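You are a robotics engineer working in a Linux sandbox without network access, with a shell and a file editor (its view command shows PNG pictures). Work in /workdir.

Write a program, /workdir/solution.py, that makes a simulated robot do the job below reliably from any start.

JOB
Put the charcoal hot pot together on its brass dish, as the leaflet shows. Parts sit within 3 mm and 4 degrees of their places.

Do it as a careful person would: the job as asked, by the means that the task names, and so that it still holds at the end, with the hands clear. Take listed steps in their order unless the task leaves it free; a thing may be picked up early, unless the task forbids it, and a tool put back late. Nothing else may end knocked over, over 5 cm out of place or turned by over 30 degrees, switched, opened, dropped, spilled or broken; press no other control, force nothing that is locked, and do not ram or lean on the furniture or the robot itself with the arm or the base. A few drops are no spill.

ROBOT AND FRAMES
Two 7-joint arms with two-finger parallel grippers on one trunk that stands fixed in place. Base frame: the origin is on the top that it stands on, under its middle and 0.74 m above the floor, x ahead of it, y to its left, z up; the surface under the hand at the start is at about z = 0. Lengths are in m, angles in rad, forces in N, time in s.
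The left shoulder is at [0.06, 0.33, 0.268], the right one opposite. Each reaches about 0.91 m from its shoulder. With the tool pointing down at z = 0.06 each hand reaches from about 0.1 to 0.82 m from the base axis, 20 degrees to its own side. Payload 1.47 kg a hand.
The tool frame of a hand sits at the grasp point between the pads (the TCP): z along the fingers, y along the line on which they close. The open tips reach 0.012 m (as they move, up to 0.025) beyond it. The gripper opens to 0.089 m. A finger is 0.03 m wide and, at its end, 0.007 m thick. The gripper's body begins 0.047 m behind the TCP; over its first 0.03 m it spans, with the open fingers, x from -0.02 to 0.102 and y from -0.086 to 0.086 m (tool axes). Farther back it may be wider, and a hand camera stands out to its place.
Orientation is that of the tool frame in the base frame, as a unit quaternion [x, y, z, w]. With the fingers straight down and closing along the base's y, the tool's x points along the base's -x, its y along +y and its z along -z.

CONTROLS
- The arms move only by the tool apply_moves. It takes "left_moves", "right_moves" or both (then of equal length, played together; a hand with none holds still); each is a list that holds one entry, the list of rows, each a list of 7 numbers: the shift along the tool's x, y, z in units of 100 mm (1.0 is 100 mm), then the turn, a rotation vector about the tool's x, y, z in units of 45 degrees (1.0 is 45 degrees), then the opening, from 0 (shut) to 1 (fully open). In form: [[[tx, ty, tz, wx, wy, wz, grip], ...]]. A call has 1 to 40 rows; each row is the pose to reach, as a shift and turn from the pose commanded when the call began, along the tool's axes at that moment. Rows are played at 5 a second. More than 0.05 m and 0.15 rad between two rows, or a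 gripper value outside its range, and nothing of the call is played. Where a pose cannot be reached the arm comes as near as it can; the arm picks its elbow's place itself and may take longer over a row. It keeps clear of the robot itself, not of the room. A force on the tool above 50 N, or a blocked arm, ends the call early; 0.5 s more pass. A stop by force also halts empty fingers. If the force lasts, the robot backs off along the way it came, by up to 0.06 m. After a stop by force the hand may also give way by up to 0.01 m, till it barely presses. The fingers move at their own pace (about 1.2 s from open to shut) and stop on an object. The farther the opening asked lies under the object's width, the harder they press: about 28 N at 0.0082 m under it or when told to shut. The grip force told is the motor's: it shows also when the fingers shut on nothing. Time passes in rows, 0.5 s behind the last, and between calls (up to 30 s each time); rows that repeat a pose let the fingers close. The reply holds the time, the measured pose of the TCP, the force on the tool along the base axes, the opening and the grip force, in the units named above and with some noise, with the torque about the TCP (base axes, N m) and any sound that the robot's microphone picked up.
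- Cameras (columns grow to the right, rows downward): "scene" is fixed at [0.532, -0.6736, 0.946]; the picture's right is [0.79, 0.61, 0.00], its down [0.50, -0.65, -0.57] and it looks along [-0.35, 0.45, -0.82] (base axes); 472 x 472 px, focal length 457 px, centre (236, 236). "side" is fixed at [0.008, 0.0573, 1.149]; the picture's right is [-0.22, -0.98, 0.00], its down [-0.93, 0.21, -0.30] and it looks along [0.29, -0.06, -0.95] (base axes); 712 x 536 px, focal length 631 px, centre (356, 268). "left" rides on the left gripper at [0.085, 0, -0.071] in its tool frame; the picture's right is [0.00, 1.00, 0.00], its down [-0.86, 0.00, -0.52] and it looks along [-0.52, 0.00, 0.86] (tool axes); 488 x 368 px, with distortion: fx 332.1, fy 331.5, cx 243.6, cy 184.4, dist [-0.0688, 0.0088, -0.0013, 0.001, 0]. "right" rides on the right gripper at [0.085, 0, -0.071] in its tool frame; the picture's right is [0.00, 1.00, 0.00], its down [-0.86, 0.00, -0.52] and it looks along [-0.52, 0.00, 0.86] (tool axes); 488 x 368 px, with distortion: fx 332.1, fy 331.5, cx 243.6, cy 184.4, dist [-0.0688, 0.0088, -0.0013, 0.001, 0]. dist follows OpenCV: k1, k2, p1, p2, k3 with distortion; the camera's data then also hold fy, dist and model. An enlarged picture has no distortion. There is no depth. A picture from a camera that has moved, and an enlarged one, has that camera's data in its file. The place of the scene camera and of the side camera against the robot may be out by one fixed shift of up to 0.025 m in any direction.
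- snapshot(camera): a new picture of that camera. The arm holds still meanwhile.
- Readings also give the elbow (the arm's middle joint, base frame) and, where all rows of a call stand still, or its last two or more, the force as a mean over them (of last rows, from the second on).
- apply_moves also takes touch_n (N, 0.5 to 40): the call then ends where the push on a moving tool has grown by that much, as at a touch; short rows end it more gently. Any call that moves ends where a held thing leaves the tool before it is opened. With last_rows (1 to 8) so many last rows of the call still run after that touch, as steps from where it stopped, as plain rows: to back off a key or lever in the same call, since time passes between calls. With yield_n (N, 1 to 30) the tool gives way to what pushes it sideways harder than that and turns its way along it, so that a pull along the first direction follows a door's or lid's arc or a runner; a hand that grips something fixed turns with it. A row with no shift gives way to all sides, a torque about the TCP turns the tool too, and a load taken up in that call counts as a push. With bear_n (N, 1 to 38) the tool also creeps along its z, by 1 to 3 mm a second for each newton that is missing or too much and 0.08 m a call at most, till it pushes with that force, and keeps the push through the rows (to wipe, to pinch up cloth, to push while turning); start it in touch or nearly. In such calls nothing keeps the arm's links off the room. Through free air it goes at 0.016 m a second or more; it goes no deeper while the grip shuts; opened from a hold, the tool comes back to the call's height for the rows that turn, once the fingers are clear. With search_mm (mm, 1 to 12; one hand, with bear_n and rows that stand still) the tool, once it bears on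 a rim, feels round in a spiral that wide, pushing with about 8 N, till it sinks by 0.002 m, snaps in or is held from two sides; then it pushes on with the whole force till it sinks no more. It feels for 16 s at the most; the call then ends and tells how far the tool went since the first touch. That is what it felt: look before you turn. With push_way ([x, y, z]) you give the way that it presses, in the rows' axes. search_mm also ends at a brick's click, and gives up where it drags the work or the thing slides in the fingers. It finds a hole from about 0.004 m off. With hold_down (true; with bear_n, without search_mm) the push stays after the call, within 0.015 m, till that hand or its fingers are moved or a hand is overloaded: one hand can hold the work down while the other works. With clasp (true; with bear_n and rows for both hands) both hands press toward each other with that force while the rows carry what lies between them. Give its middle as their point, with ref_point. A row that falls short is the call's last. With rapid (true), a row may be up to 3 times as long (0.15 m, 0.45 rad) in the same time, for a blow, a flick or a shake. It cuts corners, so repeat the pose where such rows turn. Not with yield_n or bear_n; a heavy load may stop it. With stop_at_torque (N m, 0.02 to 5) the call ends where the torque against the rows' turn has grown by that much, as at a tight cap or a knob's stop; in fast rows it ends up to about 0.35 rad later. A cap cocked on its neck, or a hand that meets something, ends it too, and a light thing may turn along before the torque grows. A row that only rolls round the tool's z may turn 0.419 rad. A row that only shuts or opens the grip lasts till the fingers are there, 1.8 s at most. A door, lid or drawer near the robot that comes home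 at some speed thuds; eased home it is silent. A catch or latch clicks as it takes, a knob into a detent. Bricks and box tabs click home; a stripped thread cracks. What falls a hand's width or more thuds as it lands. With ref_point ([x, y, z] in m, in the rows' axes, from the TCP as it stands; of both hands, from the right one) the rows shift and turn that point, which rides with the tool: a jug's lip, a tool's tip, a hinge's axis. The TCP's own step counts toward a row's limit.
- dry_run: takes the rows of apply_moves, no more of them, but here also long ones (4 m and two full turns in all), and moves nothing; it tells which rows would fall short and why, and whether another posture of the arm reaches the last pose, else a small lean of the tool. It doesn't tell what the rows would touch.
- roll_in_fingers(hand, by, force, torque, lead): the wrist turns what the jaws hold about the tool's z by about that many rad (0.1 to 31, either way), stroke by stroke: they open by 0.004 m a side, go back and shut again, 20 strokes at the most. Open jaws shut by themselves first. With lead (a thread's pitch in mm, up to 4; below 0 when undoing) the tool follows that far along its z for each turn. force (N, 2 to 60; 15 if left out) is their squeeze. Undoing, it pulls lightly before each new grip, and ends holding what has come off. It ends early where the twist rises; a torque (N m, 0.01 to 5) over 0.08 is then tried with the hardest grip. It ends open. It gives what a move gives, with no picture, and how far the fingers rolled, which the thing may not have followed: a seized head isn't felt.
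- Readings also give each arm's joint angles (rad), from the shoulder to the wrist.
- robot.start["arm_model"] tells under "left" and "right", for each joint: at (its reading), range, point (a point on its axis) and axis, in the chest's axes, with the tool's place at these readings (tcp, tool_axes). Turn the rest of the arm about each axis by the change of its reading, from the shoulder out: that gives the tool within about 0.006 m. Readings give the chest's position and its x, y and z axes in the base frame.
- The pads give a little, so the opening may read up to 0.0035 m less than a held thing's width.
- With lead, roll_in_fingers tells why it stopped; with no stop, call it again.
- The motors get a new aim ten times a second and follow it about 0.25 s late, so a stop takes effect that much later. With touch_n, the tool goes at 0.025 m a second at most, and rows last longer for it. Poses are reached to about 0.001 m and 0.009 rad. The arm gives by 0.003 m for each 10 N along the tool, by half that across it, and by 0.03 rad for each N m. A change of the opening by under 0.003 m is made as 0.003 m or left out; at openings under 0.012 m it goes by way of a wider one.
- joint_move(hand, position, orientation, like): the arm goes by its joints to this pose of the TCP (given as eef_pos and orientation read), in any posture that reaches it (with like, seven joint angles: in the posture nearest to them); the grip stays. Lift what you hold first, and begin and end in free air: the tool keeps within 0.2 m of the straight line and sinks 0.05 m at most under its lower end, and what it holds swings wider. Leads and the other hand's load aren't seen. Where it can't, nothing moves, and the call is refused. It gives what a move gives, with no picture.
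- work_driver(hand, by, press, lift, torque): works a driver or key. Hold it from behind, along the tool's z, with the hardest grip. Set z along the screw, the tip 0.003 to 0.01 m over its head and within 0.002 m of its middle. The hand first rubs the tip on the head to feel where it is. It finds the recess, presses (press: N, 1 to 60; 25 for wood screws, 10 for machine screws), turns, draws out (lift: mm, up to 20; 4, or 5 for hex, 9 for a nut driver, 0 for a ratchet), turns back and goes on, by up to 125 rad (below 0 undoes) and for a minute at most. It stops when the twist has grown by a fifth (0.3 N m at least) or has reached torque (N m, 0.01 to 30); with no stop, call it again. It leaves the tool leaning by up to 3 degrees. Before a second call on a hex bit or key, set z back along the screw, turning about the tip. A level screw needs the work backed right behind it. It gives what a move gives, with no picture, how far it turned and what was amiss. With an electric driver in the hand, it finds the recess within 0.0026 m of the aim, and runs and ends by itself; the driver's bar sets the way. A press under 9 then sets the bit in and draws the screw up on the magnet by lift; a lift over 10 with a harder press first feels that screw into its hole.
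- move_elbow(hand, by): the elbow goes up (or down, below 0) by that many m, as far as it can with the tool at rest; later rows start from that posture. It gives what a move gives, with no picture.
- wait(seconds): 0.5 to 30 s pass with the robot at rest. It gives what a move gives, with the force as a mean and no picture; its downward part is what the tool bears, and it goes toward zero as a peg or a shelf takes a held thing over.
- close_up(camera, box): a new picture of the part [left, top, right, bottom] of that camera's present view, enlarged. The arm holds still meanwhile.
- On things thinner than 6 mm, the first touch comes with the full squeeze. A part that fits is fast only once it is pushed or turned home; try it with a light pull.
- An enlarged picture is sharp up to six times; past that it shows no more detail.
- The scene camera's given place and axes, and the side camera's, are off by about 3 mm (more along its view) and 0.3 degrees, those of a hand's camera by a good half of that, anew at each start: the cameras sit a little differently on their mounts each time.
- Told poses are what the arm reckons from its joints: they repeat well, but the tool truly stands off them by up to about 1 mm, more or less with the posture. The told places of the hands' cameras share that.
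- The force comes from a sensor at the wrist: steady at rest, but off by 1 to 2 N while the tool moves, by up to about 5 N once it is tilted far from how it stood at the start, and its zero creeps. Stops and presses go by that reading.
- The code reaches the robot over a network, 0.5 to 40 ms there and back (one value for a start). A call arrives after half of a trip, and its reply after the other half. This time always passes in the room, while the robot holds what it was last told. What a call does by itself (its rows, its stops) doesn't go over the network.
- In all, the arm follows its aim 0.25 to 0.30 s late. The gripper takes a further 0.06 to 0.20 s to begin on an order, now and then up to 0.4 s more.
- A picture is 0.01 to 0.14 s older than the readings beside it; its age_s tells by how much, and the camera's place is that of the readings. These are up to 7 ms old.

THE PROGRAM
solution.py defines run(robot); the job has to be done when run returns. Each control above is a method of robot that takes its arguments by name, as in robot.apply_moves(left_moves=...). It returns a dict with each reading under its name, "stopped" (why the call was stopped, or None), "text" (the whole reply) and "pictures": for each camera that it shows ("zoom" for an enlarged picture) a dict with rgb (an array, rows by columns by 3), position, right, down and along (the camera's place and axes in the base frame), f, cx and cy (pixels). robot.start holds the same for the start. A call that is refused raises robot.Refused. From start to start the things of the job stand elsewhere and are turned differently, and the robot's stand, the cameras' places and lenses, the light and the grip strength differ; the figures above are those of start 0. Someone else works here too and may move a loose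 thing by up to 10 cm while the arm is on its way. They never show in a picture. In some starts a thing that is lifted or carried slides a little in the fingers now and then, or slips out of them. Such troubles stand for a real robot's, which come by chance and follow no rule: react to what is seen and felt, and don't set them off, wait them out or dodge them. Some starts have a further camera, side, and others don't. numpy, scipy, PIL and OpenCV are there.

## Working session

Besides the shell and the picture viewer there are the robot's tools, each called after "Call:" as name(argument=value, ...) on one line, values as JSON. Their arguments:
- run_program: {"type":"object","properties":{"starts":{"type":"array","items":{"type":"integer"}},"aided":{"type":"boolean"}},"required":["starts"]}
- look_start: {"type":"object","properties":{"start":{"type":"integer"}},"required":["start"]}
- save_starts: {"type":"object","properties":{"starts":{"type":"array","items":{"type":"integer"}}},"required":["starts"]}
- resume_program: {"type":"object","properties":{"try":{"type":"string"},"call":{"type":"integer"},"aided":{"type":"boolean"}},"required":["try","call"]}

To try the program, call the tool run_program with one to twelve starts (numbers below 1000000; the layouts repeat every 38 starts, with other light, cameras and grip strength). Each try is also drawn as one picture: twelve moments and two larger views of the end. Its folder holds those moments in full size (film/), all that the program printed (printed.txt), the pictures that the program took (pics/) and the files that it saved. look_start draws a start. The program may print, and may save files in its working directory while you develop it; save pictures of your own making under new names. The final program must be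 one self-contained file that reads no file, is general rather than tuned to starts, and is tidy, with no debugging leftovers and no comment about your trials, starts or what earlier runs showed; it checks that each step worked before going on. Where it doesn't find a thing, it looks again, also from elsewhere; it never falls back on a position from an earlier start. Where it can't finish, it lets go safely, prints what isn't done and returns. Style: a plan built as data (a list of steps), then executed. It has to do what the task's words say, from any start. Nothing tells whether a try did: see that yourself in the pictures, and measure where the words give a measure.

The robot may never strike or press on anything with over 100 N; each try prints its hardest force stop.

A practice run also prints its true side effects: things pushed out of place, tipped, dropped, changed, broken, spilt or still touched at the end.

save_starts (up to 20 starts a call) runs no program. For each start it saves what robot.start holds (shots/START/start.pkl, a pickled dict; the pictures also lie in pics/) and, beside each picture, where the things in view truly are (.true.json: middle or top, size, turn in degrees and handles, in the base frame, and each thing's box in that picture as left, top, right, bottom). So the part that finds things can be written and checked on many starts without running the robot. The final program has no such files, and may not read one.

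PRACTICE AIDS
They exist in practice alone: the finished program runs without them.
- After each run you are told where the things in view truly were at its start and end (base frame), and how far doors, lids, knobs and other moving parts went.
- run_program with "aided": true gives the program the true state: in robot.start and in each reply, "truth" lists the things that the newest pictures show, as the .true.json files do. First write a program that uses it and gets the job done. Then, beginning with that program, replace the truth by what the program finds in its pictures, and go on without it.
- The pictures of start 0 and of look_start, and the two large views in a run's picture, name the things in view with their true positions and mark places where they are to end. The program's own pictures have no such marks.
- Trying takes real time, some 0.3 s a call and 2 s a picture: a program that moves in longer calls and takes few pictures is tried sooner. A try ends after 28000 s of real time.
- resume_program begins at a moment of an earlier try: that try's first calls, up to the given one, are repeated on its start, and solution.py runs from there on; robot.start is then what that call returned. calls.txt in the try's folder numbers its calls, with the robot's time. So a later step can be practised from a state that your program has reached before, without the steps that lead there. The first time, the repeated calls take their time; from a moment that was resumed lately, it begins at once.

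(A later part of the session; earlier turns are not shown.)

```bash
cd /workdir/dev && ls && wc -l s*.py && cat s0_head.py s3_arm.py
```

```text
base0.py
ed.py
hw.py
hw2.py
hw3.py
lib.py
mk.sh
mont.py
rings.py
s0_head.py
s1_shapes.py
s2_stub.py
s2_vision.py
s3_arm.py
s4_job.py
s9_debug.py
sf.py
shapefit.py
t1.py
t2.py
t_survey.py
test_survey.py
v1.py
v2.py
v3.py
  102 s0_head.py
  286 s1_shapes.py
    5 s2_stub.py
  324 s2_vision.py
  161 s3_arm.py
  493 s4_job.py
   63 s9_debug.py
    8 sf.py
   92 shapefit.py
 1534 total
"""Assemble the charcoal hot pot on its brass dish.

The hand cameras find each part by fitting its known shape to the edges in the pictures.
One hand fetches a part while the other watches it being lined up over its seat.
PLAN, near the end of the file, lists the steps; run() carries them out.
"""
import itertools
from collections import namedtuple
from functools import lru_cache

import cv2
import numpy as np
from scipy.spatial.transform import Rotation

MM = 0.001
DEG = np.pi / 180
UP = np.array([0.0, 0.0, 1.0])


class Trouble(Exception):
    """A step did not go as meant; it may be tried again."""


# ---------------------------------------------------------------- poses (4 x 4 matrices)

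def frame(position=(0, 0, 0), turn=(0, 0, 0)):
    pose = np.eye(4)
    pose[:3, :3] = cv2.Rodrigues(np.array(turn, float))[0]
    pose[:3, 3] = position
    return pose


def spun(angle):
    return frame(turn=(0, 0, angle))


def pitched(angle):
    return frame(turn=(0, angle, 0))


def lifted(pose, rise):
    return frame(rise * UP) @ pose


def inverse(pose):
    return np.linalg.inv(pose)


def apply(pose, points):
    return points @ pose[:3, :3].T + pose[:3, 3]


def length(vector):
    return np.linalg.norm(vector, axis=-1)


def unit(vector):
    return vector / np.maximum(length(vector), 1e-12)[..., None]


def wrap(angle, period=2 * np.pi):
    return (angle + period / 2) % period - period / 2


def bearing(vector):
    return np.arctan2(vector[1], vector[0])


def heading(angle):
    return np.array([np.cos(angle), np.sin(angle), 0.0])


def around(count):
    return np.arange(count) * 2 * np.pi / count


def turn_of(pose):
    return Rotation.from_matrix(pose[:3, :3]).as_rotvec()


def swing(start, end):
    """The shortest rotation (as a vector) that takes one direction to another."""
    axis = np.cross(start, end)
    return unit(axis) * np.arctan2(length(axis), start @ end)


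def tilt_of(pose):
    return np.arccos(np.clip(pose[2, 2], -1, 1))


def yaw_of(pose):
    return np.arctan2(pose[1, 0] - pose[0, 1], pose[0, 0] + pose[1, 1])


FLIP = frame(turn=(np.pi, 0, 0))


def pointing_down(position, yaw, pitch=0.0):
    """A tool pose with the fingers down and the camera on the side that yaw names."""
    return frame(position, (0, 0, yaw)) @ FLIP @ pitched(pitch)


# ---------------------------------------------------------------- one arm

class Arm:
    """Moves one hand and takes pictures with its camera."""
    WRIST = 0.247  # from the TCP back to the wrist

    def __init__(self, robot, name):
        self.robot, self.name = robot, name
        self.side = 1 if name == "left" else -1
        start = robot.start
        self.shoulder = np.add(start["arm_model"][name]["point"][0], start["chest position"])
        self.asked_opening = FULL_OPENING
        self.read(start)
        self.lens = start["pictures"][name]
        self.mount = inverse(self.pose) @ camera_pose(self.lens)
        self.camera_error = np.zeros(3)
        self.held = None  # a body in the tool's frame

    def read(self, reply):
        turn = Rotation.from_quat(reply[self.name + "_orientation"]).as_rotvec()
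        self.pose = frame(reply[self.name + "_eef_pos"], turn)
        self.opening = reply[self.name + "_opening"]
        self.elbow = np.array(reply[self.name + "_elbow"])
        return reply

    def load(self):
        return Body(self.held.shape, self.pose @ self.held.pose)

    def note_load(self, body):
        self.held = Body(body.shape, inverse(self.pose) @ body.pose)

    def placing(self, pose):
        """The tool pose that brings the held part to a pose."""
        return pose @ inverse(self.held.pose)

    def polar(self, pose):
        """Radius, bearing and height about the shoulder; the wrist's turn; the tool's lean."""
        out = pose[:3, 3] - self.shoulder
        lean = swing(-UP, pose[:3, 2])
        yaw = bearing((frame(turn=-lean) @ pose)[:3, 0])
        return np.r_[length(out[:2]), bearing(out), pose[2, 3], wrap(yaw - bearing(out)), lean[:2]]

    def from_polar(self, values):
        radius, angle, z, turn, *lean = values
        position = np.r_[self.shoulder[:2], z] + radius * heading(angle)
        return frame(position, lean + [0]) @ spun(angle + turn) @ FLIP

    def strain(self, pose):
        """How awkward a tool pose is for the arm: about 0 at ease, infinite out of reach."""
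        axis = pose[:3, 2]
        flange = pose[:3, 3] - self.WRIST * axis - self.shoulder
        out = unit(flange * (1, 1, 0))
        wrist = flange - 0.076 * unit(out - (out @ axis) * axis)
        turn = abs(self.polar(pose)[3])
        if length(wrist) < 0.115 or wrist @ out < 0.06 or length(wrist) > 0.635 or turn > 2.75:
            return np.inf
        return (0.05 * turn + 2 * max(0, turn - 2.2) + 20 * max(0, 0.14 - wrist @ out)
                + 20 * max(0, length(wrist) - 0.59))

    def way(self, start, end, step=0.04):
        """Poses along a straight line, bent round the arm's foot, that spare the wrist's stop."""
        first, last = self.polar(start), self.polar(end)
        values = np.linspace(first, last, 50)
        out = np.linspace(start[:2, 3], end[:2, 3], 50) - self.shoulder[:2]
        values[:, 0] = np.maximum(length(out), min(first[0], last[0], 0.26))
        values[:, 1] = bearing(out.T)
        radius, angle, z, turn, *lean = np.diff(values, axis=0).T
        strides = np.maximum(length(np.c_[radius, angle * values[1:, 0], z]),
                             0.3 * (np.abs(angle + turn) + np.hypot(*lean)))
        gone = np.r_[0, np.cumsum(strides + 1e-9)]
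        marks = np.linspace(0, gone[-1], int(gone[-1] / step) + 2)[1:]
        return [self.from_polar([np.interp(mark, gone, column) for column in values.T]) for mark in marks]

    def route(self, goals, step=0.04):
        """The way through several poses, with a short halt at each."""
        return [pose for start, end in zip([self.pose] + goals, goals)
                for pose in self.way(start, end, step) + [end]]

    def viewpoint(self, target, azimuth, slant, distance, aside=0.0):
        """An easy pose from which the camera looks down at a target, at about that slant."""
        options = []
        for change, ahead in itertools.product(np.arange(-0.6, 0.7, 0.1), (-0.12, 0, 0.12)):
            pose = pointing_down(target, azimuth, 0.42 + ahead - slant - change)
            sight = apply(pitched(-0.42 - ahead), distance * UP) + (0, aside, 0)
            pose = pose @ frame(-sight - self.mount[:3, 3])
            options.append((-self.strain(pose) - abs(change) - 0.5 * abs(ahead), pose))
        return ranked(options)[0][1]

    def rows(self, poses):
        rows, turn = [], np.zeros(3)
        for pose in poses:
            step = inverse(self.pose) @ pose
            short = turn_of(step)
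            turn = min(short, short - 2 * np.pi * unit(short), key=lambda t: length(t - turn))
            rows.append(np.r_[step[:3, 3] / 0.1, turn / (np.pi / 4),
                              self.asked_opening / FULL_OPENING].tolist())
        return {self.name + "_moves": [rows]}

    def can_follow(self, goals):
        """Ask the robot whether the hand can pass through these poses from where it is."""
        poses = [pose for start, end in zip([self.pose] + goals, goals)
                 for pose in self.way(start, end, 0.15)]
        try:
            return "fall short" not in self.robot.dry_run(**self.rows(poses[:40]))["text"]
        except self.robot.Refused:
            return False

    def play(self, poses, **guard):
        """Pass through the poses; tells why the arm stopped on the way, if it did."""
        for first in range(0, len(poses), 20):
            try:
                reply = self.read(self.robot.apply_moves(**self.rows(poses[first:first + 20]), **guard))
            except self.robot.Refused as refusal:
                return str(refusal)
            if reply["stopped"]:
                return reply["stopped"]
        return None

    def go(self, *goals, step=0.04):
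        """Move through free air and come to rest."""
        stopped = self.play(self.route(list(goals), step))
        miss = inverse(self.pose) @ goals[-1]
        if stopped or length(miss[:3, 3]) > 6 * MM or length(turn_of(miss)) > 3 * DEG:
            raise Trouble(f"the {self.name} hand did not get there: {stopped or 'it fell short'}")

    def feel(self, goal, force, step):
        """Move slowly toward a pose; tells whether the hand met something."""
        return self.play(self.way(self.pose, goal, step), touch_n=force) is not None

    def grip(self, opening):
        self.asked_opening = float(np.clip(opening, 0, FULL_OPENING))
        self.play([self.pose] * 3)

    def raise_elbow(self):
        """Bring the elbow back over the arm if turning the wrist has swung it aside."""
        flange = self.pose[:3, 3] - self.WRIST * self.pose[:3, 2] - self.shoulder
        if abs((self.elbow - self.shoulder) @ unit(np.cross(UP, flange))) > 0.08:
            try:
                self.read(self.robot.move_elbow(hand=self.name, by=0.3))
            except self.robot.Refused:
                pass

    def look(self, points=None):
        """A picture of the whole field of view, or one enlarged around the points."""
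        size = np.array(self.lens["rgb"].shape[1::-1])
        low, high = np.zeros(2), size
        if points is not None:
            local = apply(inverse(self.pose @ self.mount), points)
            pixels = (local[:, :2] / np.maximum(local[:, 2:], 0.02) * self.lens["f"]
                      + (self.lens["cx"], self.lens["cy"]))
            low, high = np.clip(pixels.min(0) - 16, 0, size), np.clip(pixels.max(0) + 16, 0, size)
            half = size / 2 * max(((high - low) / size).max(), 0.2)
            centre = np.clip((low + high) / 2, half, size - half)
            low, high = centre - half, centre + half
        box = [int(round(value)) for value in (*low, *high)]
        picture = self.robot.close_up(camera=self.name, box=box)["pictures"]["zoom"]
        told = camera_pose(picture)
        tool = told @ inverse(self.mount)
        return View(picture, told @ frame(self.camera_error), tool, self.opening)
```

```bash
cd /workdir/dev && cat s4_job.py | head -420
```

```text
# ---------------------------------------------------------------- how the parts are handled

class Grip:
    """Where the pads pinch a part (mm, in its frame), with the tips `depth` beyond that point."""

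    def __init__(self, point, closing, depth, width, opening):
        self.place = frame(np.array(point) * MM, (closing - 90) * DEG * UP)
        self.depth, self.width, self.opening = depth * MM, width * MM, opening * MM

    def options(self, fold):
        """Tool poses in the part's frame, each with how far it is from the plain upright one."""
        centred = length(self.place[:2, 3]) == 0
        for spin, side, pitch, shallow in itertools.product(
                around(fold if fold > 1 else 18), around(1 if centred else 2),
                np.arange(-60, 61, 15) * DEG, (0, 5 * MM)):
            back = frame((self.depth - shallow - tip_reach(self.width)) * UP)
            yield spun(spin) @ self.place @ pointing_down(0 * UP, side, pitch) @ back, abs(pitch) + 80 * shallow


# seat: the height of the part's foot over the table; halts: the heights over the seat at which
# it is lined up with its base (all mm); press: the force (N) that tells it has come to rest.
Part = namedtuple("Part", "shape base seat halts press grip")
PARTS = [
    Part(PAN, DISH, 5, (22,), 5, Grip((0, 0, 20), 0, 7, 71, 89)),
    Part(STAND, DISH, 5, (40, 18), 6, Grip((47.3, 0, 56), 0, 8, 6, 26)),
    Part(GRATE, STAND, 45, (32,), 5, Grip((0, 0, 20), 0, 9, 12, 36)),
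    Part(BRIQUETTE, STAND, 51, (34,), 5, Grip((0, 0, 30), 0, 10, 41, 64)),
    Part(POT, STAND, 57, (48, 20), 8, Grip((0, 0, 107), 0, 12, 61, 86)),
    Part(DIVIDER, POT, 71, (118, 42), 5, Grip((0, 62, 35), 0, 10, 3, 24)),
    Part(LID, POT, 119, (70, 16), 5, Grip((58, 0, 35), 0, 7, 17.5, 32)),
    Part(PIPE, POT, 165, (22,), 5, Grip((0, 0, 37), 0, 10, 52, 78)),
    Part(CAP, PIPE, 210, (17,), 5, Grip((0, 0, 25), 0, 8, 17.5, 40))]
SEATS = {DISH: 0.0, **{part.shape: part.seat * MM for part in PARTS}}
EASIEST_FIRST = (POT, LID, STAND, GRATE, CAP, BRIQUETTE, PIPE, PAN, DIVIDER)
UPRIGHT, TOPPLED = (0,), (22, 45, 68, 90, 115, 150, 180)  # tilts in degrees
UNSEEN = np.diag(np.array([1.5 * MM, 1.5 * MM, 0.7 * MM, 0.002, 0.002, 0.03]) ** 2)
BOARDS = 0.012  # the height of the boards that the parts lie on, and a little more
CEILING = 0.36  # the TCP stays under this, and so the wrist under a shelf
TRIES = 6


@lru_cache(maxsize=None)
def assembly(shapes):
    """The parts that have been put together, as one shape."""
    solids = [Moved(solid, frame(SEATS[shape] * UP)) for shape in shapes for solid in shape.solids]
    return Shape("hot pot", solids, fold=2 if POT in shapes else 0)


class Job:
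    """What the robot knows of the table, and the actions that PLAN is made of."""

    def __init__(self, robot):
        self.arms = [Arm(robot, "left"), Arm(robot, "right")]
        self.site = np.eye(4)  # the pose of the dish, turned as the leaflet's parts are
        self.built = []
        self.loose = {}
        self.taken = None  # where the held part came from, and the opening it was held with
        self.tried = []  # grasps of the present part, so that another is chosen after a failure

    def seated(self, shape):
        return Body(shape, lifted(self.site, SEATS[shape]))

    def bodies(self, but=None):
        everything = [*map(self.seated, self.built), *self.loose.values()]
        return [body for body in everything if body.shape is not but]

    def arm_for(self, point):
        return self.arms[int(point[1] < self.site[1, 3])]

    def other(self, arm):
        return self.arms[int(arm is self.arms[0])]

    # ------------------------------------------------------------ getting about

    def travel(self, arm, goal):
        """Take a hand, and what it holds, just over everything in its way to a pose."""
        points, bodies = hand_cloud(np.eye(4), arm.opening), self.bodies()
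        height, margin = max(arm.pose[2, 3], goal[2, 3]), 9 * MM
        if arm.held:
            points = np.vstack([points, cloud_of(arm.held)])
        else:
            height, margin = max(height, 0.18), 25 * MM
        while True:
            corners = [lifted(pose, height - pose[2, 3]) for pose in (arm.pose, goal)]
            clouds = (apply(pose, points) for pose in arm.way(*corners, 0.02))
            if height > CEILING or all(cloud[:, 2].min() > BOARDS + 0.02
                                       and clearance(cloud, bodies) > margin for cloud in clouds):
                break
            height += 0.01
        arm.go(*(lifted(corner, 8 * MM) for corner in corners), goal, step=0.03 if arm.held else 0.04)
        if not arm.held:
            arm.raise_elbow()

    def stand_by(self, arm):
        """Take a hand to its own side, from where it watches the top of the hot pot."""
        top = max(SEATS[shape] + shape.height for shape in self.built)
        pose = arm.viewpoint(apply(self.site, 0.8 * top * UP), arm.side * 75 * DEG, 58 * DEG, 0.4)
        if length(pose[:3, 3] - arm.pose[:3, 3]) > 0.02 or pose[:3, 0] @ arm.pose[:3, 0] < 0.99:
            self.travel(arm, pose)

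    # ------------------------------------------------------------ finding things

    def scan(self, pitch):
        """Sweep both cameras over the table on either side of the site."""
        rows = {arm: [pointing_down((0.42, self.site[1, 3] + arm.side * y, 0.34), 0, pitch)
                      for y in (0.44, 0.27, 0.1)] for arm in self.arms}
        for arm, poses in rows.items():
            self.travel(arm, poses[0])
        views = []
        for arm, poses in rows.items():
            for pose in poses[::-1]:
                arm.go(pose)
                views.append(arm.look())
        return Sweep(views, (0.04, self.site[1, 3] - 0.62), (0.62, self.site[1, 3] + 0.62))

    def look_at(self, arm, point, distance, points=None, turn=0.0):
        """Two pictures of a place, taken side by side."""
        out = point - arm.shoulder
        slant = np.interp(length(out[:2]), (0.15, 0.45), (0.6, 0.2)) + 0.2 * abs(turn)
        views = []
        for aside in (-0.25 * distance, 0.25 * distance):
            self.travel(arm, arm.viewpoint(point, bearing(out) + turn, slant, distance, aside))
            views.append(arm.look(points))
        return views

    def look_round(self, arm, body):
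        """Pictures of a body from three sides."""
        self.stand_by(self.other(arm))
        middle, views = middle_of(body), []
        for turn in arm.side * np.array([-1.9, 0, 1.9]):
            self.travel(arm, arm.viewpoint(middle, bearing(middle - arm.shoulder) + turn, 0.6, 0.3))
            views.append(arm.look(cloud_of(body)))
        return views

    def inspect(self, guesses, others):
        """Look closely at a place; gives the one of the guesses that is borne out, if any."""
        middle = middle_of(guesses[0])
        arm = self.arm_for(middle)
        if self.built:
            self.stand_by(self.other(arm))
        views = self.look_at(arm, middle, 0.25 + 0.7 * guesses[0].shape.height,
                             middle + 1.2 * (cloud_of(guesses[0]) - middle))
        _, body = ranked(best_fit(guess, views, others) for guess in guesses)[0]
        score, body = best_of([body, best_turn(body, views, others)], views, others)
        return body if score >= CONVINCING else None

    def confirm(self, found, others):
        """Inspect the likeliest places of a search until one is borne out."""
        guesses = [body for score, body in ranked(found) if score > 0.25]
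        for _ in range(3):
            here = [length(middle_of(body) - middle_of(guesses[0])) < 0.03 for body in guesses]
            body = self.inspect(list(itertools.compress(guesses, here))[:4], others) if guesses else None
            if body:
                return body
            guesses = [body for body, near in zip(guesses, here) if not near]
        return None

    def sweeps(self, point):
        """Ever wider searches: about a point from two sides, then over the whole table twice."""
        if point is not None:
            arm, point = self.arm_for(point), point * (1, 1, 0.5)
            for turn in (0, arm.side * 1.2):
                self.stand_by(self.other(arm))
                yield Sweep(self.look_at(arm, point, 0.38, turn=turn), point[:2] - 0.18, point[:2] + 0.18)
        for pitch in (0.3, 0.0):
            yield self.scan(pitch)

    def locate(self, shape):
        """The pose of a loose part: where it was last seen, or else wherever it has got to."""
        last, others = self.loose.get(shape), self.bodies(but=shape)
        body = last and self.inspect([last], others)
        for count, sweep in enumerate(() if body else self.sweeps(last and middle_of(last))):
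            on_table = count % 2 == 0
            for other in others if on_table else ():
                sweep.erase(other)
            floors = (5 * MM,) if on_table else np.arange(5 * MM, SEATS[shape] + 0.04, 0.02)
            body = self.confirm(sweep.find(shape, others, UPRIGHT, floors)
                                + sweep.find(shape, others, TOPPLED, floors), others)
            if body:
                break
        if not body:
            raise Trouble(f"the {shape.name} is nowhere to be seen")
        if shape is BRIQUETTE and body.pose[2, 2] < 0:
            body = nudged(body, np.r_[0, 0, 0, np.pi * body.pose[:3, 0]])
        self.loose[shape] = body
        return body

    def find_site(self):
        """Search for the dish, with whatever stands on it."""
        whole, others = assembly(tuple(self.built) or (DISH,)), list(self.loose.values())
        for sweep in self.sweeps(apply(self.site, whole.middle) if self.built else None):
            body = self.confirm(sweep.find(whole, [], UPRIGHT, (0.0,)), others)
            if body:
                turn = wrap(yaw_of(body.pose) - yaw_of(self.site), np.pi) if whole.fold else 0.0
                self.site = frame(body.pose[:3, 3] * (1, 1, 0), (yaw_of(self.site) + turn) * UP)
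                self.built = self.built or [DISH]
                if STAND in self.built and not whole.fold:
                    self.find_window()
                return
        raise Trouble("the brass dish is nowhere to be seen")

    def find_window(self):
        """Turn the site as the fire stand is turned: the leaflet lines the other parts up with it."""
        stand = self.seated(STAND)
        arm = min(self.arms, key=lambda arm: length(middle_of(stand) - arm.shoulder))
        stand = best_turn(stand, self.look_round(arm, stand), self.bodies(but=STAND), LEVEL)
        self.site = frame(self.site[:3, 3], yaw_of(stand.pose) * UP)

    def calibrate(self):
        """Find how far each camera sits off its told place: all its views must show one dish."""
        for arm in self.arms:
            views = self.look_round(arm, self.seated(DISH))
            scores, dishes = zip(*(best_fit(self.seated(DISH), [view]) for view in views))
            matrix = np.vstack([np.c_[-view.camera[:3, :3], np.eye(3, 2)] for view in views])
            places = np.concatenate([middle_of(dish) - DISH.middle for dish in dishes])
            solution = np.linalg.lstsq(matrix, places, rcond=None)[0]
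            if min(scores) < CONVINCING or np.abs(matrix @ solution - places).max() > 3 * MM:
                self.find_site()
                raise Trouble("the views of the dish do not agree")
            arm.camera_error += solution[:3]
            self.site[:2, 3] = solution[3:]

    def survey(self):
        """Note roughly where each loose part lies."""
        sweep = self.scan(0.3)
        sweep.erase(self.seated(DISH))
        for tilts, enough in ((UPRIGHT, 0.5), (UPRIGHT + TOPPLED[:4], 0.3)):
            for shape in EASIEST_FIRST:
                found = [] if shape in self.loose else sweep.find(shape, self.bodies(), tilts)
                if found and found[0][0] > enough:
                    self.loose[shape] = found[0][1]
                    sweep.erase(self.loose[shape])

    def sight(self, view, blockers=()):
        """The site as a view shows it, going by the widest fitted part; None if it is not there."""
        mark = self.seated([shape for shape in self.built if shape in (DISH, POT, LID)][-1])
        score, seen = best_fit(mark, [view], [*self.bodies(but=mark.shape), *blockers], LEVEL)
        return frame(seen.pose[:3, 3] * (1, 1, 0), yaw_of(seen.pose) * UP) if score >= CONVINCING else None

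    def close_look(self, arm, *bodies):
        """A picture of the hot pot, or of its upper half once that hides the rest."""
        shapes = self.built[self.built.index(POT):] if POT in self.built else self.built
        return arm.look(np.vstack([cloud_of(body) for body in [*map(self.seated, shapes), *bodies]]))

    def check_site(self):
        """Make sure that the dish is where it was."""
        for arm in self.arms:
            self.stand_by(arm)
            site = self.sight(self.close_look(arm))
            if site is not None:
                self.site = site
                return
        self.find_site()

    def relate(self, body, base, views):
        """Where a part is, measured in each view against its base so that camera errors cancel."""
        others, sites = self.bodies(but=body.shape), []
        firmness, pull = np.zeros((6, 6)), np.zeros(6)
        for view in views:
            score, seen = best_fit(body, [view], others)
            if score < CONVINCING:
                continue
            step, spread = step_between(body, seen), doubt(seen, view, others, FREE)
            site = self.sight(view, [seen])
            if site is None:
                spread += UNSEEN
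            else:
                sites.append(site)
                blockers = [seen, *self.bodies(but=base)]
                below = fit(Body(base, lifted(site, SEATS[base])), [view], blockers, MM, SNUG, rounds=8)
                step -= step_between(self.seated(base), below)
                spread += doubt(below, view, blockers, 2 * SNUG)
            firmness += inverse(spread)
            pull += inverse(spread) @ step
        if not sites:
            raise Trouble(f"the {body.shape.name} is not over its seat")
        body = nudged(body, np.linalg.solve(firmness, pull))
        change, self.site = sites[0] @ inverse(self.site), sites[0]
        return Body(body.shape, change @ body.pose)

    # ------------------------------------------------------------ handling things

    def crowding(self, tool, opening, bodies):
        """How tight a fit the hand is at a pose: 0 with room to spare, infinite in collision."""
        points = hand_cloud(tool, opening)
        room, height = clearance(points, bodies, 0.02), points[:, 2].min()
        if room < MM or height < 4 * MM:
            return np.inf
        behind_work = (points[:, 0] - 0.5 * points[:, 2]).max() - self.site[0, 3] - 0.1
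        return (1 - room / 0.02) ** 2 + 100 * max(0, BOARDS - height) + 15 * max(0, behind_work)

    def choose_grasp(self, arm, part, body, goals):
        """The easiest way to take a part to one of its goal poses: the grasp and that goal."""
        grip, others, options = part.grip, self.bodies(but=part.shape), []
        for grasp, oddness in grip.options(part.shape.fold):
            tool = body.pose @ grasp
            lean = tilt_of(tool @ FLIP)
            cost = arm.strain(tool) + 0.8 * oddness + 0.6 * lean + 0.3 * sum(
                length(turn_of(inverse(tool) @ earlier)) < 0.5 for earlier in self.tried)
            if lean < 65 * DEG and cost < np.inf:
                options += [(cost + arm.strain(goal @ grasp), grasp, goal) for goal in goals]
        checked = []
        for cost, grasp, goal in sorted(options, key=lambda option: option[0])[:1500]:
            if len(checked) >= 12 and cost > -ranked(checked)[11][0]:
                break
            if clearance(hand_cloud(body.pose @ grasp, grip.opening), [body], MM) > 0.3 * MM:
                cost += (self.crowding(body.pose @ grasp, grip.opening, others)
                         + self.crowding(goal @ grasp, grip.width + 7 * MM, others))
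                checked += [(-cost, grasp, goal)] if cost < np.inf else []
        for _, grasp, goal in ranked(checked)[:12]:
            tool = body.pose @ grasp
            if arm.can_follow([tool @ frame(-0.05 * UP), tool, lifted(tool, 0.06),
                               lifted(goal @ grasp, 0.06), goal @ grasp]):
                return grasp, goal
            self.tried.append(tool)
        raise Trouble(f"the {arm.name} hand has no way to take the {part.shape.name}")

    def pick(self, part, goals):
        """Take a part up; gives the arm that holds it and the goal pose that suits its grasp."""
        body, grip = self.loose[part.shape], part.grip
        arm, others = self.arm_for(middle_of(body)), self.bodies(but=part.shape)
        self.stand_by(self.other(arm))
        grasp, goal = self.choose_grasp(arm, part, body, goals)
        self.travel(arm, body.pose @ grasp @ frame(-0.05 * UP))
        score, body = best_fit(body, [arm.look(cloud_of(body))], others, LEVEL)
        if score < CONVINCING:
            raise Trouble(f"the {part.shape.name} has moved")
        self.tried.append(body.pose @ grasp)
        arm.grip(grip.opening)
        arm.feel(body.pose @ grasp, 6, 5 * MM)
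        if length((inverse(arm.pose) @ body.pose @ grasp)[:3, 3]) > 5 * MM:
            raise Trouble(f"the fingers met something on their way to the {part.shape.name}")
        arm.grip(0)
        if abs(arm.opening - grip.width) > min(5 * MM, 0.7 * grip.width):
            raise Trouble(f"the fingers missed the {part.shape.name}")
        arm.note_load(body)
        self.taken = body.pose, arm.opening
        del self.loose[part.shape]
        arm.go(lifted(arm.pose, 0.025), step=0.01)
        score, body = best_fit(arm.load(), [arm.look(cloud_of(arm.load()))], others)
        if score >= CONVINCING:
            arm.note_load(body)
        return arm, goal

    def over_seat(self, body, height):
        """The pose above a part's seat that is nearest to how the part is turned."""
        turn, fold = yaw_of(body.pose) - yaw_of(self.site), body.shape.fold
        if fold > 1:
            turn -= wrap(turn, 2 * np.pi / fold)
        return lifted(self.site, SEATS[body.shape] + height) @ spun(turn)

    def sits(self, body):
        error = inverse(self.over_seat(body, 0)) @ body.pose
        return length(error[:3, 3]) < 2.5 * MM and length(turn_of(error)) < 3 * DEG

    def line_up(self, arm, base, height):
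        """Bring the held part level and square over its seat, with the other hand watching."""
        for _ in range(4):
            side, own = (self.close_look(hand, arm.load()) for hand in (self.other(arm), arm))
            side.fingers += [Body(PALM, arm.pose), *fingers(arm.pose, arm.opening)]
            body = self.relate(arm.load(), base, [side, own])
            arm.note_load(body)
            arm.go(arm.placing(self.over_seat(body, height)), step=0.01)
            if length(cloud_of(body) - cloud_of(arm.load())).max() < 4 * MM:
                return
        raise Trouble(f"the {body.shape.name} does not keep still in the fingers")

    def insert(self, arm, part):
        """Lower the held part, from halt to halt, until it rests on its seat."""
        halts = np.array(part.halts) * MM
        for halt, below in zip(halts, [*halts[1:], -4 * MM]):
            for _ in range(4):
                self.line_up(arm, part.base, halt)
                start = arm.pose
                arm.feel(arm.placing(self.over_seat(arm.load(), below)), part.press,
                         step=5 * MM if below > 0 else 2 * MM)
                if start[2, 3] - arm.pose[2, 3] > halt - max(below, 0) - 2.5 * MM:
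                    break
                arm.go(start, step=0.01)
            else:
                raise Trouble(f"the {part.shape.name} does not go down")

    def let_go(self, arm):
        """Open the fingers a little, draw the hand up and open them fully."""
        if arm.held:
            self.loose[arm.held.shape], arm.held = arm.load(), None
        if arm.asked_opening == 0:
            arm.grip(max(arm.opening + 7 * MM, 14 * MM))
        arm.feel(lifted(arm.pose, 0.03), 8, 5 * MM)
        arm.go(lifted(arm.pose, 0.04))
        arm.grip(FULL_OPENING)

    def free_spot(self, arm, shape):
        """A bare, even place on the arm's side of the dish where a part can be stood."""
        middle = self.site[:3, 3] + (-0.04, 0.27 * arm.side, 0)
        self.stand_by(self.other(arm))
        sweep = Sweep(self.look_at(arm, middle, 0.38), middle[:2] - 0.12, middle[:2] + 0.12)
        disc = np.vstack([ring(r, 5 * MM)[:, :3] for r in np.arange(0.005, shape.radius + 0.02, 0.004)])
        clutter = sum(np.hypot(*sweep.under(point)[:2]) for point in disc) / len(disc)
        spots = []
        for row, column in itertools.product(range(0, len(clutter), 3), repeat=2):
            spot = middle + (column * sweep.CELL - 0.12, row * sweep.CELL - 0.12, 0)
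            room = min(length((middle_of(body) - spot)[:2]) - body.shape.radius - shape.radius
                       for body in self.bodies(but=shape) + [self.seated(POT)])
            strain = arm.strain(pointing_down(spot + 0.05 * UP, bearing(spot - arm.shoulder)))
            spots.append((20 * min(room, 0.06) - 10 * clutter[row, column] - strain, spot))
        return ranked(spots)[0][1]

    def set_down(self, arm, pose):
        """Stand the held part at a pose on the table or a board."""
        goal = arm.placing(pose)
        self.travel(arm, lifted(goal, 0.03))
        arm.feel(lifted(goal, -0.015), 6, 3 * MM)
        self.let_go(arm)

    def make_room(self):
        """Stand parts further off if the pot would overhang them."""
        for part in PARTS[1:]:
            body = self.loose.get(part.shape)
            reach = 0.1 if SEATS[part.shape] > SEATS[POT] else 0.06
```

```bash
cd /workdir/dev && cat s4_job.py | tail -n +421; cat s9_debug.py; cat mk.sh
```

```text
            if body and length(cloud_of(body)[:, :2] - self.site[:2, 3]).min() < reach:
                spot = self.free_spot(self.arm_for(middle_of(body)), part.shape)
                self.locate(part.shape)
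                self.set_down(*self.pick(part, [frame(spot, turn * UP) for turn in around(12)]))

    def fit_part(self, part):
        """Fetch a part, put it on its seat and check from both sides that it sits there."""
        shape = part.shape
        self.check_site()
        if not self.sits(self.locate(shape)):
            turns = around(shape.fold if shape.fold > 1 else 12)
            arm, goal = self.pick(part, [self.seated(shape).pose @ spun(turn) for turn in turns])
            self.travel(arm, arm.placing(lifted(goal, part.halts[0] * MM)))
            self.insert(arm, part)
            self.let_go(arm)
            self.stand_by(arm)
            views = [self.close_look(hand, self.loose[shape]) for hand in self.arms]
            self.loose[shape] = self.relate(self.loose[shape], part.base, views)
            if not self.sits(self.loose[shape]):
                raise Trouble(f"the {shape.name} does not sit in its place")
        del self.loose[shape]
        self.built.append(shape)

    def recover(self):
        """Put back what a hand still holds, and get both hands open and clear."""
        for arm in self.arms:
            if arm.held:
                (origin, width), body = self.taken, arm.load()
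                arm.grip(0)
                if abs(arm.opening - width) < min(8 * MM, 0.6 * width):
                    self.set_down(arm, origin)
                    continue
                over_site = length(body.pose[:2, 3] - self.site[:2, 3]) < 0.015
                fall = body.pose[2, 3] - (SEATS[body.shape] if over_site else BOARDS)
                arm.note_load(Body(body.shape, lifted(body.pose, -fall)))
            if arm.asked_opening < FULL_OPENING:
                self.let_go(arm)


Step = namedtuple("Step", "title action arguments", defaults=[()])
PLAN = [Step("find the brass dish", Job.find_site),
        Step("calibrate the hand cameras", Job.calibrate),
        Step("find the parts", Job.survey),
        Step("make room round the dish", Job.make_room)]
for _part in PARTS:
    PLAN.append(Step(f"fit the {_part.shape.name}", Job.fit_part, (_part,)))
    if _part.shape is STAND:
        PLAN.append(Step("find the fire stand's window", Job.find_window))


def carry_out(job, step):
    """Do one step, and again after trouble; tells whether it got done."""
    job.tried.clear()
    for _ in range(TRIES):
        try:
            step.action(job, *step.arguments)
            return True
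        except Trouble as trouble:
            print(f"{step.title}: {trouble}")
        try:
            job.recover()
        except Trouble as trouble:
            print(f"while letting go: {trouble}")
    return False


def run(robot):
    job = Job(robot)
    for number, step in enumerate(PLAN):
        if not carry_out(job, step):
            print("Not done:", "; ".join(step.title for step in PLAN[number:]))
            return
    print("The hot pot is put together.")


# ---- development hooks (never in the final file)
import time as _t, pickle as _p, traceback as _tb, builtins as _b
_LOG=open('log.txt','w');_S=dict(t=0,n=0,t0=_t.time(),calls=0)
def _log(*a): _b.print(f"{_S['t']:6.1f} c{_S['calls']}",*a,file=_LOG,flush=True)
def print(*a): _log('PRINT',*a);_b.print(*[str(x)[:160] for x in a])
def _ps(p): return f"{(p[:3,3]*1000).round(1)} tilt {tilt_of(p)/DEG:.1f} yaw {yaw_of(p)/DEG:.1f}"
def _st(s): return f"{(s[:3]*1000).round(1)} {(s[3:]/DEG).round(1)}"
def _wrap(cls,name,after=None,before=None):
    f=getattr(cls,name)
    def g(*a,**k):
        if before: before(*a,**k)
        r=f(*a,**k)
        if after: after(r,*a,**k)
        return r
    setattr(cls,name,g)
def _read(r,arm,reply): _S['t']=reply.get('time',0);_S['last']=reply
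_wrap(Arm,'read',_read)
def _look(v,arm,points=None):
    _S['n']+=1;v.n=_S['n'];v.who=arm.name[0]
    _p.dump(dict(png=cv2.imencode('.png',v.rgb)[1],f=v.focal,c=v.centre+.5,pose=v.camera,tool=v.tool,opening=arm.opening),open(f'v{v.n:03d}.pkl','wb'))
_wrap(Arm,'look',_look)
_FITS=[]
_bf=best_fit
def best_fit(body,views,blockers=(),slack=FREE):
    t=_t.process_time();q,b=_bf(body,views,blockers,slack)
    e=votes(b,views,blockers)
    _log(f"   fit#{len(_FITS)}",body.shape.name,[v.who+str(v.n) for v in views],f"q {q:.2f} ({e[0]:.2f}/{e[1]:.2f}) n {sum(len(v.edges_of(b,blockers)) for v in views)} moved",_st(step_between(body,b)),f"{_t.process_time()-t:.1f}s")
    _FITS.append(dict(name=body.shape.name,guess=body.pose,pose=b.pose,q=q,views=[v.n for v in views],slack=slack,blockers=[(o.shape.name,o.pose) for o in [*blockers,*views[0].fingers[2:]]]))
    return q,b
_wrap(Job,'relate',lambda r,job,body,base,*a:_log('  relate',body.shape.name,_ps(inverse(job.seated(body.shape).pose)@r.pose)))
_wrap(Job,'locate',lambda r,job,s:_log(' located',s.name,_ps(r.pose),(middle_of(r)*1000).round(1)))
_wrap(Job,'fit_part',lambda r,job,p:_log(' DONE',p.shape.name,'site',_ps(job.site)))
_wrap(Job,'free_spot',lambda r,*a:_log(' spot',r.round(3)))
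_wrap(Job,'choose_grasp',lambda r,job,arm,part,body,goals:_log(' grasp',arm.name,'pitch',round(tilt_of(r[0]@FLIP)/DEG),arm.polar(body.pose@r[0]).round(2),arm.polar(r[1]@r[0]).round(2)))
_wrap(Arm,'feel',lambda r,arm,goal,force,step:_log('  feel',r,'left',((goal[:3,3]-arm.pose[:3,3])*1000).round(1),'F',_S['last'][arm.name+'_ft_force'],str(_S['last']['stopped'])[:60]))
_wrap(Arm,'grip',lambda r,arm,o:_log('  grip',arm.name,round(o,4),arm.opening))
_wrap(Arm,'can_follow',lambda r,arm,o:r or _log('  cannot follow'))
_wrap(Sweep,'find',lambda r,sw,shape,*a,**k:_log('  sweep',shape.name,[(round(float(q),2),(middle_of(b)*1000).round().tolist(),round(tilt_of(b.pose)/DEG)) for q,b in r[:3]]))
_co=carry_out
def carry_out(job,step):
    _log('STEP',step.title);r=_co(job,step)
    if step.action.__name__=='calibrate': _log(' calib',[(a.camera_error*1000).round(2) for a in job.arms],_ps(job.site))
    return r
class _R:
    def __init__(s,r): s.r=r
    def __getattr__(s,k):
        f=getattr(s.r,k)
        if k in('start','Refused'): return f
        def g(**a):
            _S['calls']+=1
            r=f(**a)
            if k=='dry_run' and 'fall short' in r['text']: _log('   dry',r['text'][:200])
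            if k=='apply_moves' and (r['stopped'] and 'touch_n' not in a or r.get('sound')): _log('   STOP',r['stopped'],r.get('sound'))
            return r
        return g
_run=run
def run(robot):
    try: _run(_R(robot))
    except Exception: _log(_tb.format_exc());raise
    finally:
        _p.dump(_FITS,open('fits.pkl','wb'));_b.print(f"robot {_S['t']:.0f}s real {_t.time()-_S['t0']:.0f}s cpu {_t.process_time():.0f}s pics {_S['n']}")
cd /workdir/dev; cat s0_head.py s1_shapes.py s2_vision.py s3_arm.py s4_job.py $@ > ../solution.py; python -c "import ast;ast.parse(open('/workdir/solution.py').read())"; wc -l ../solution.py
```

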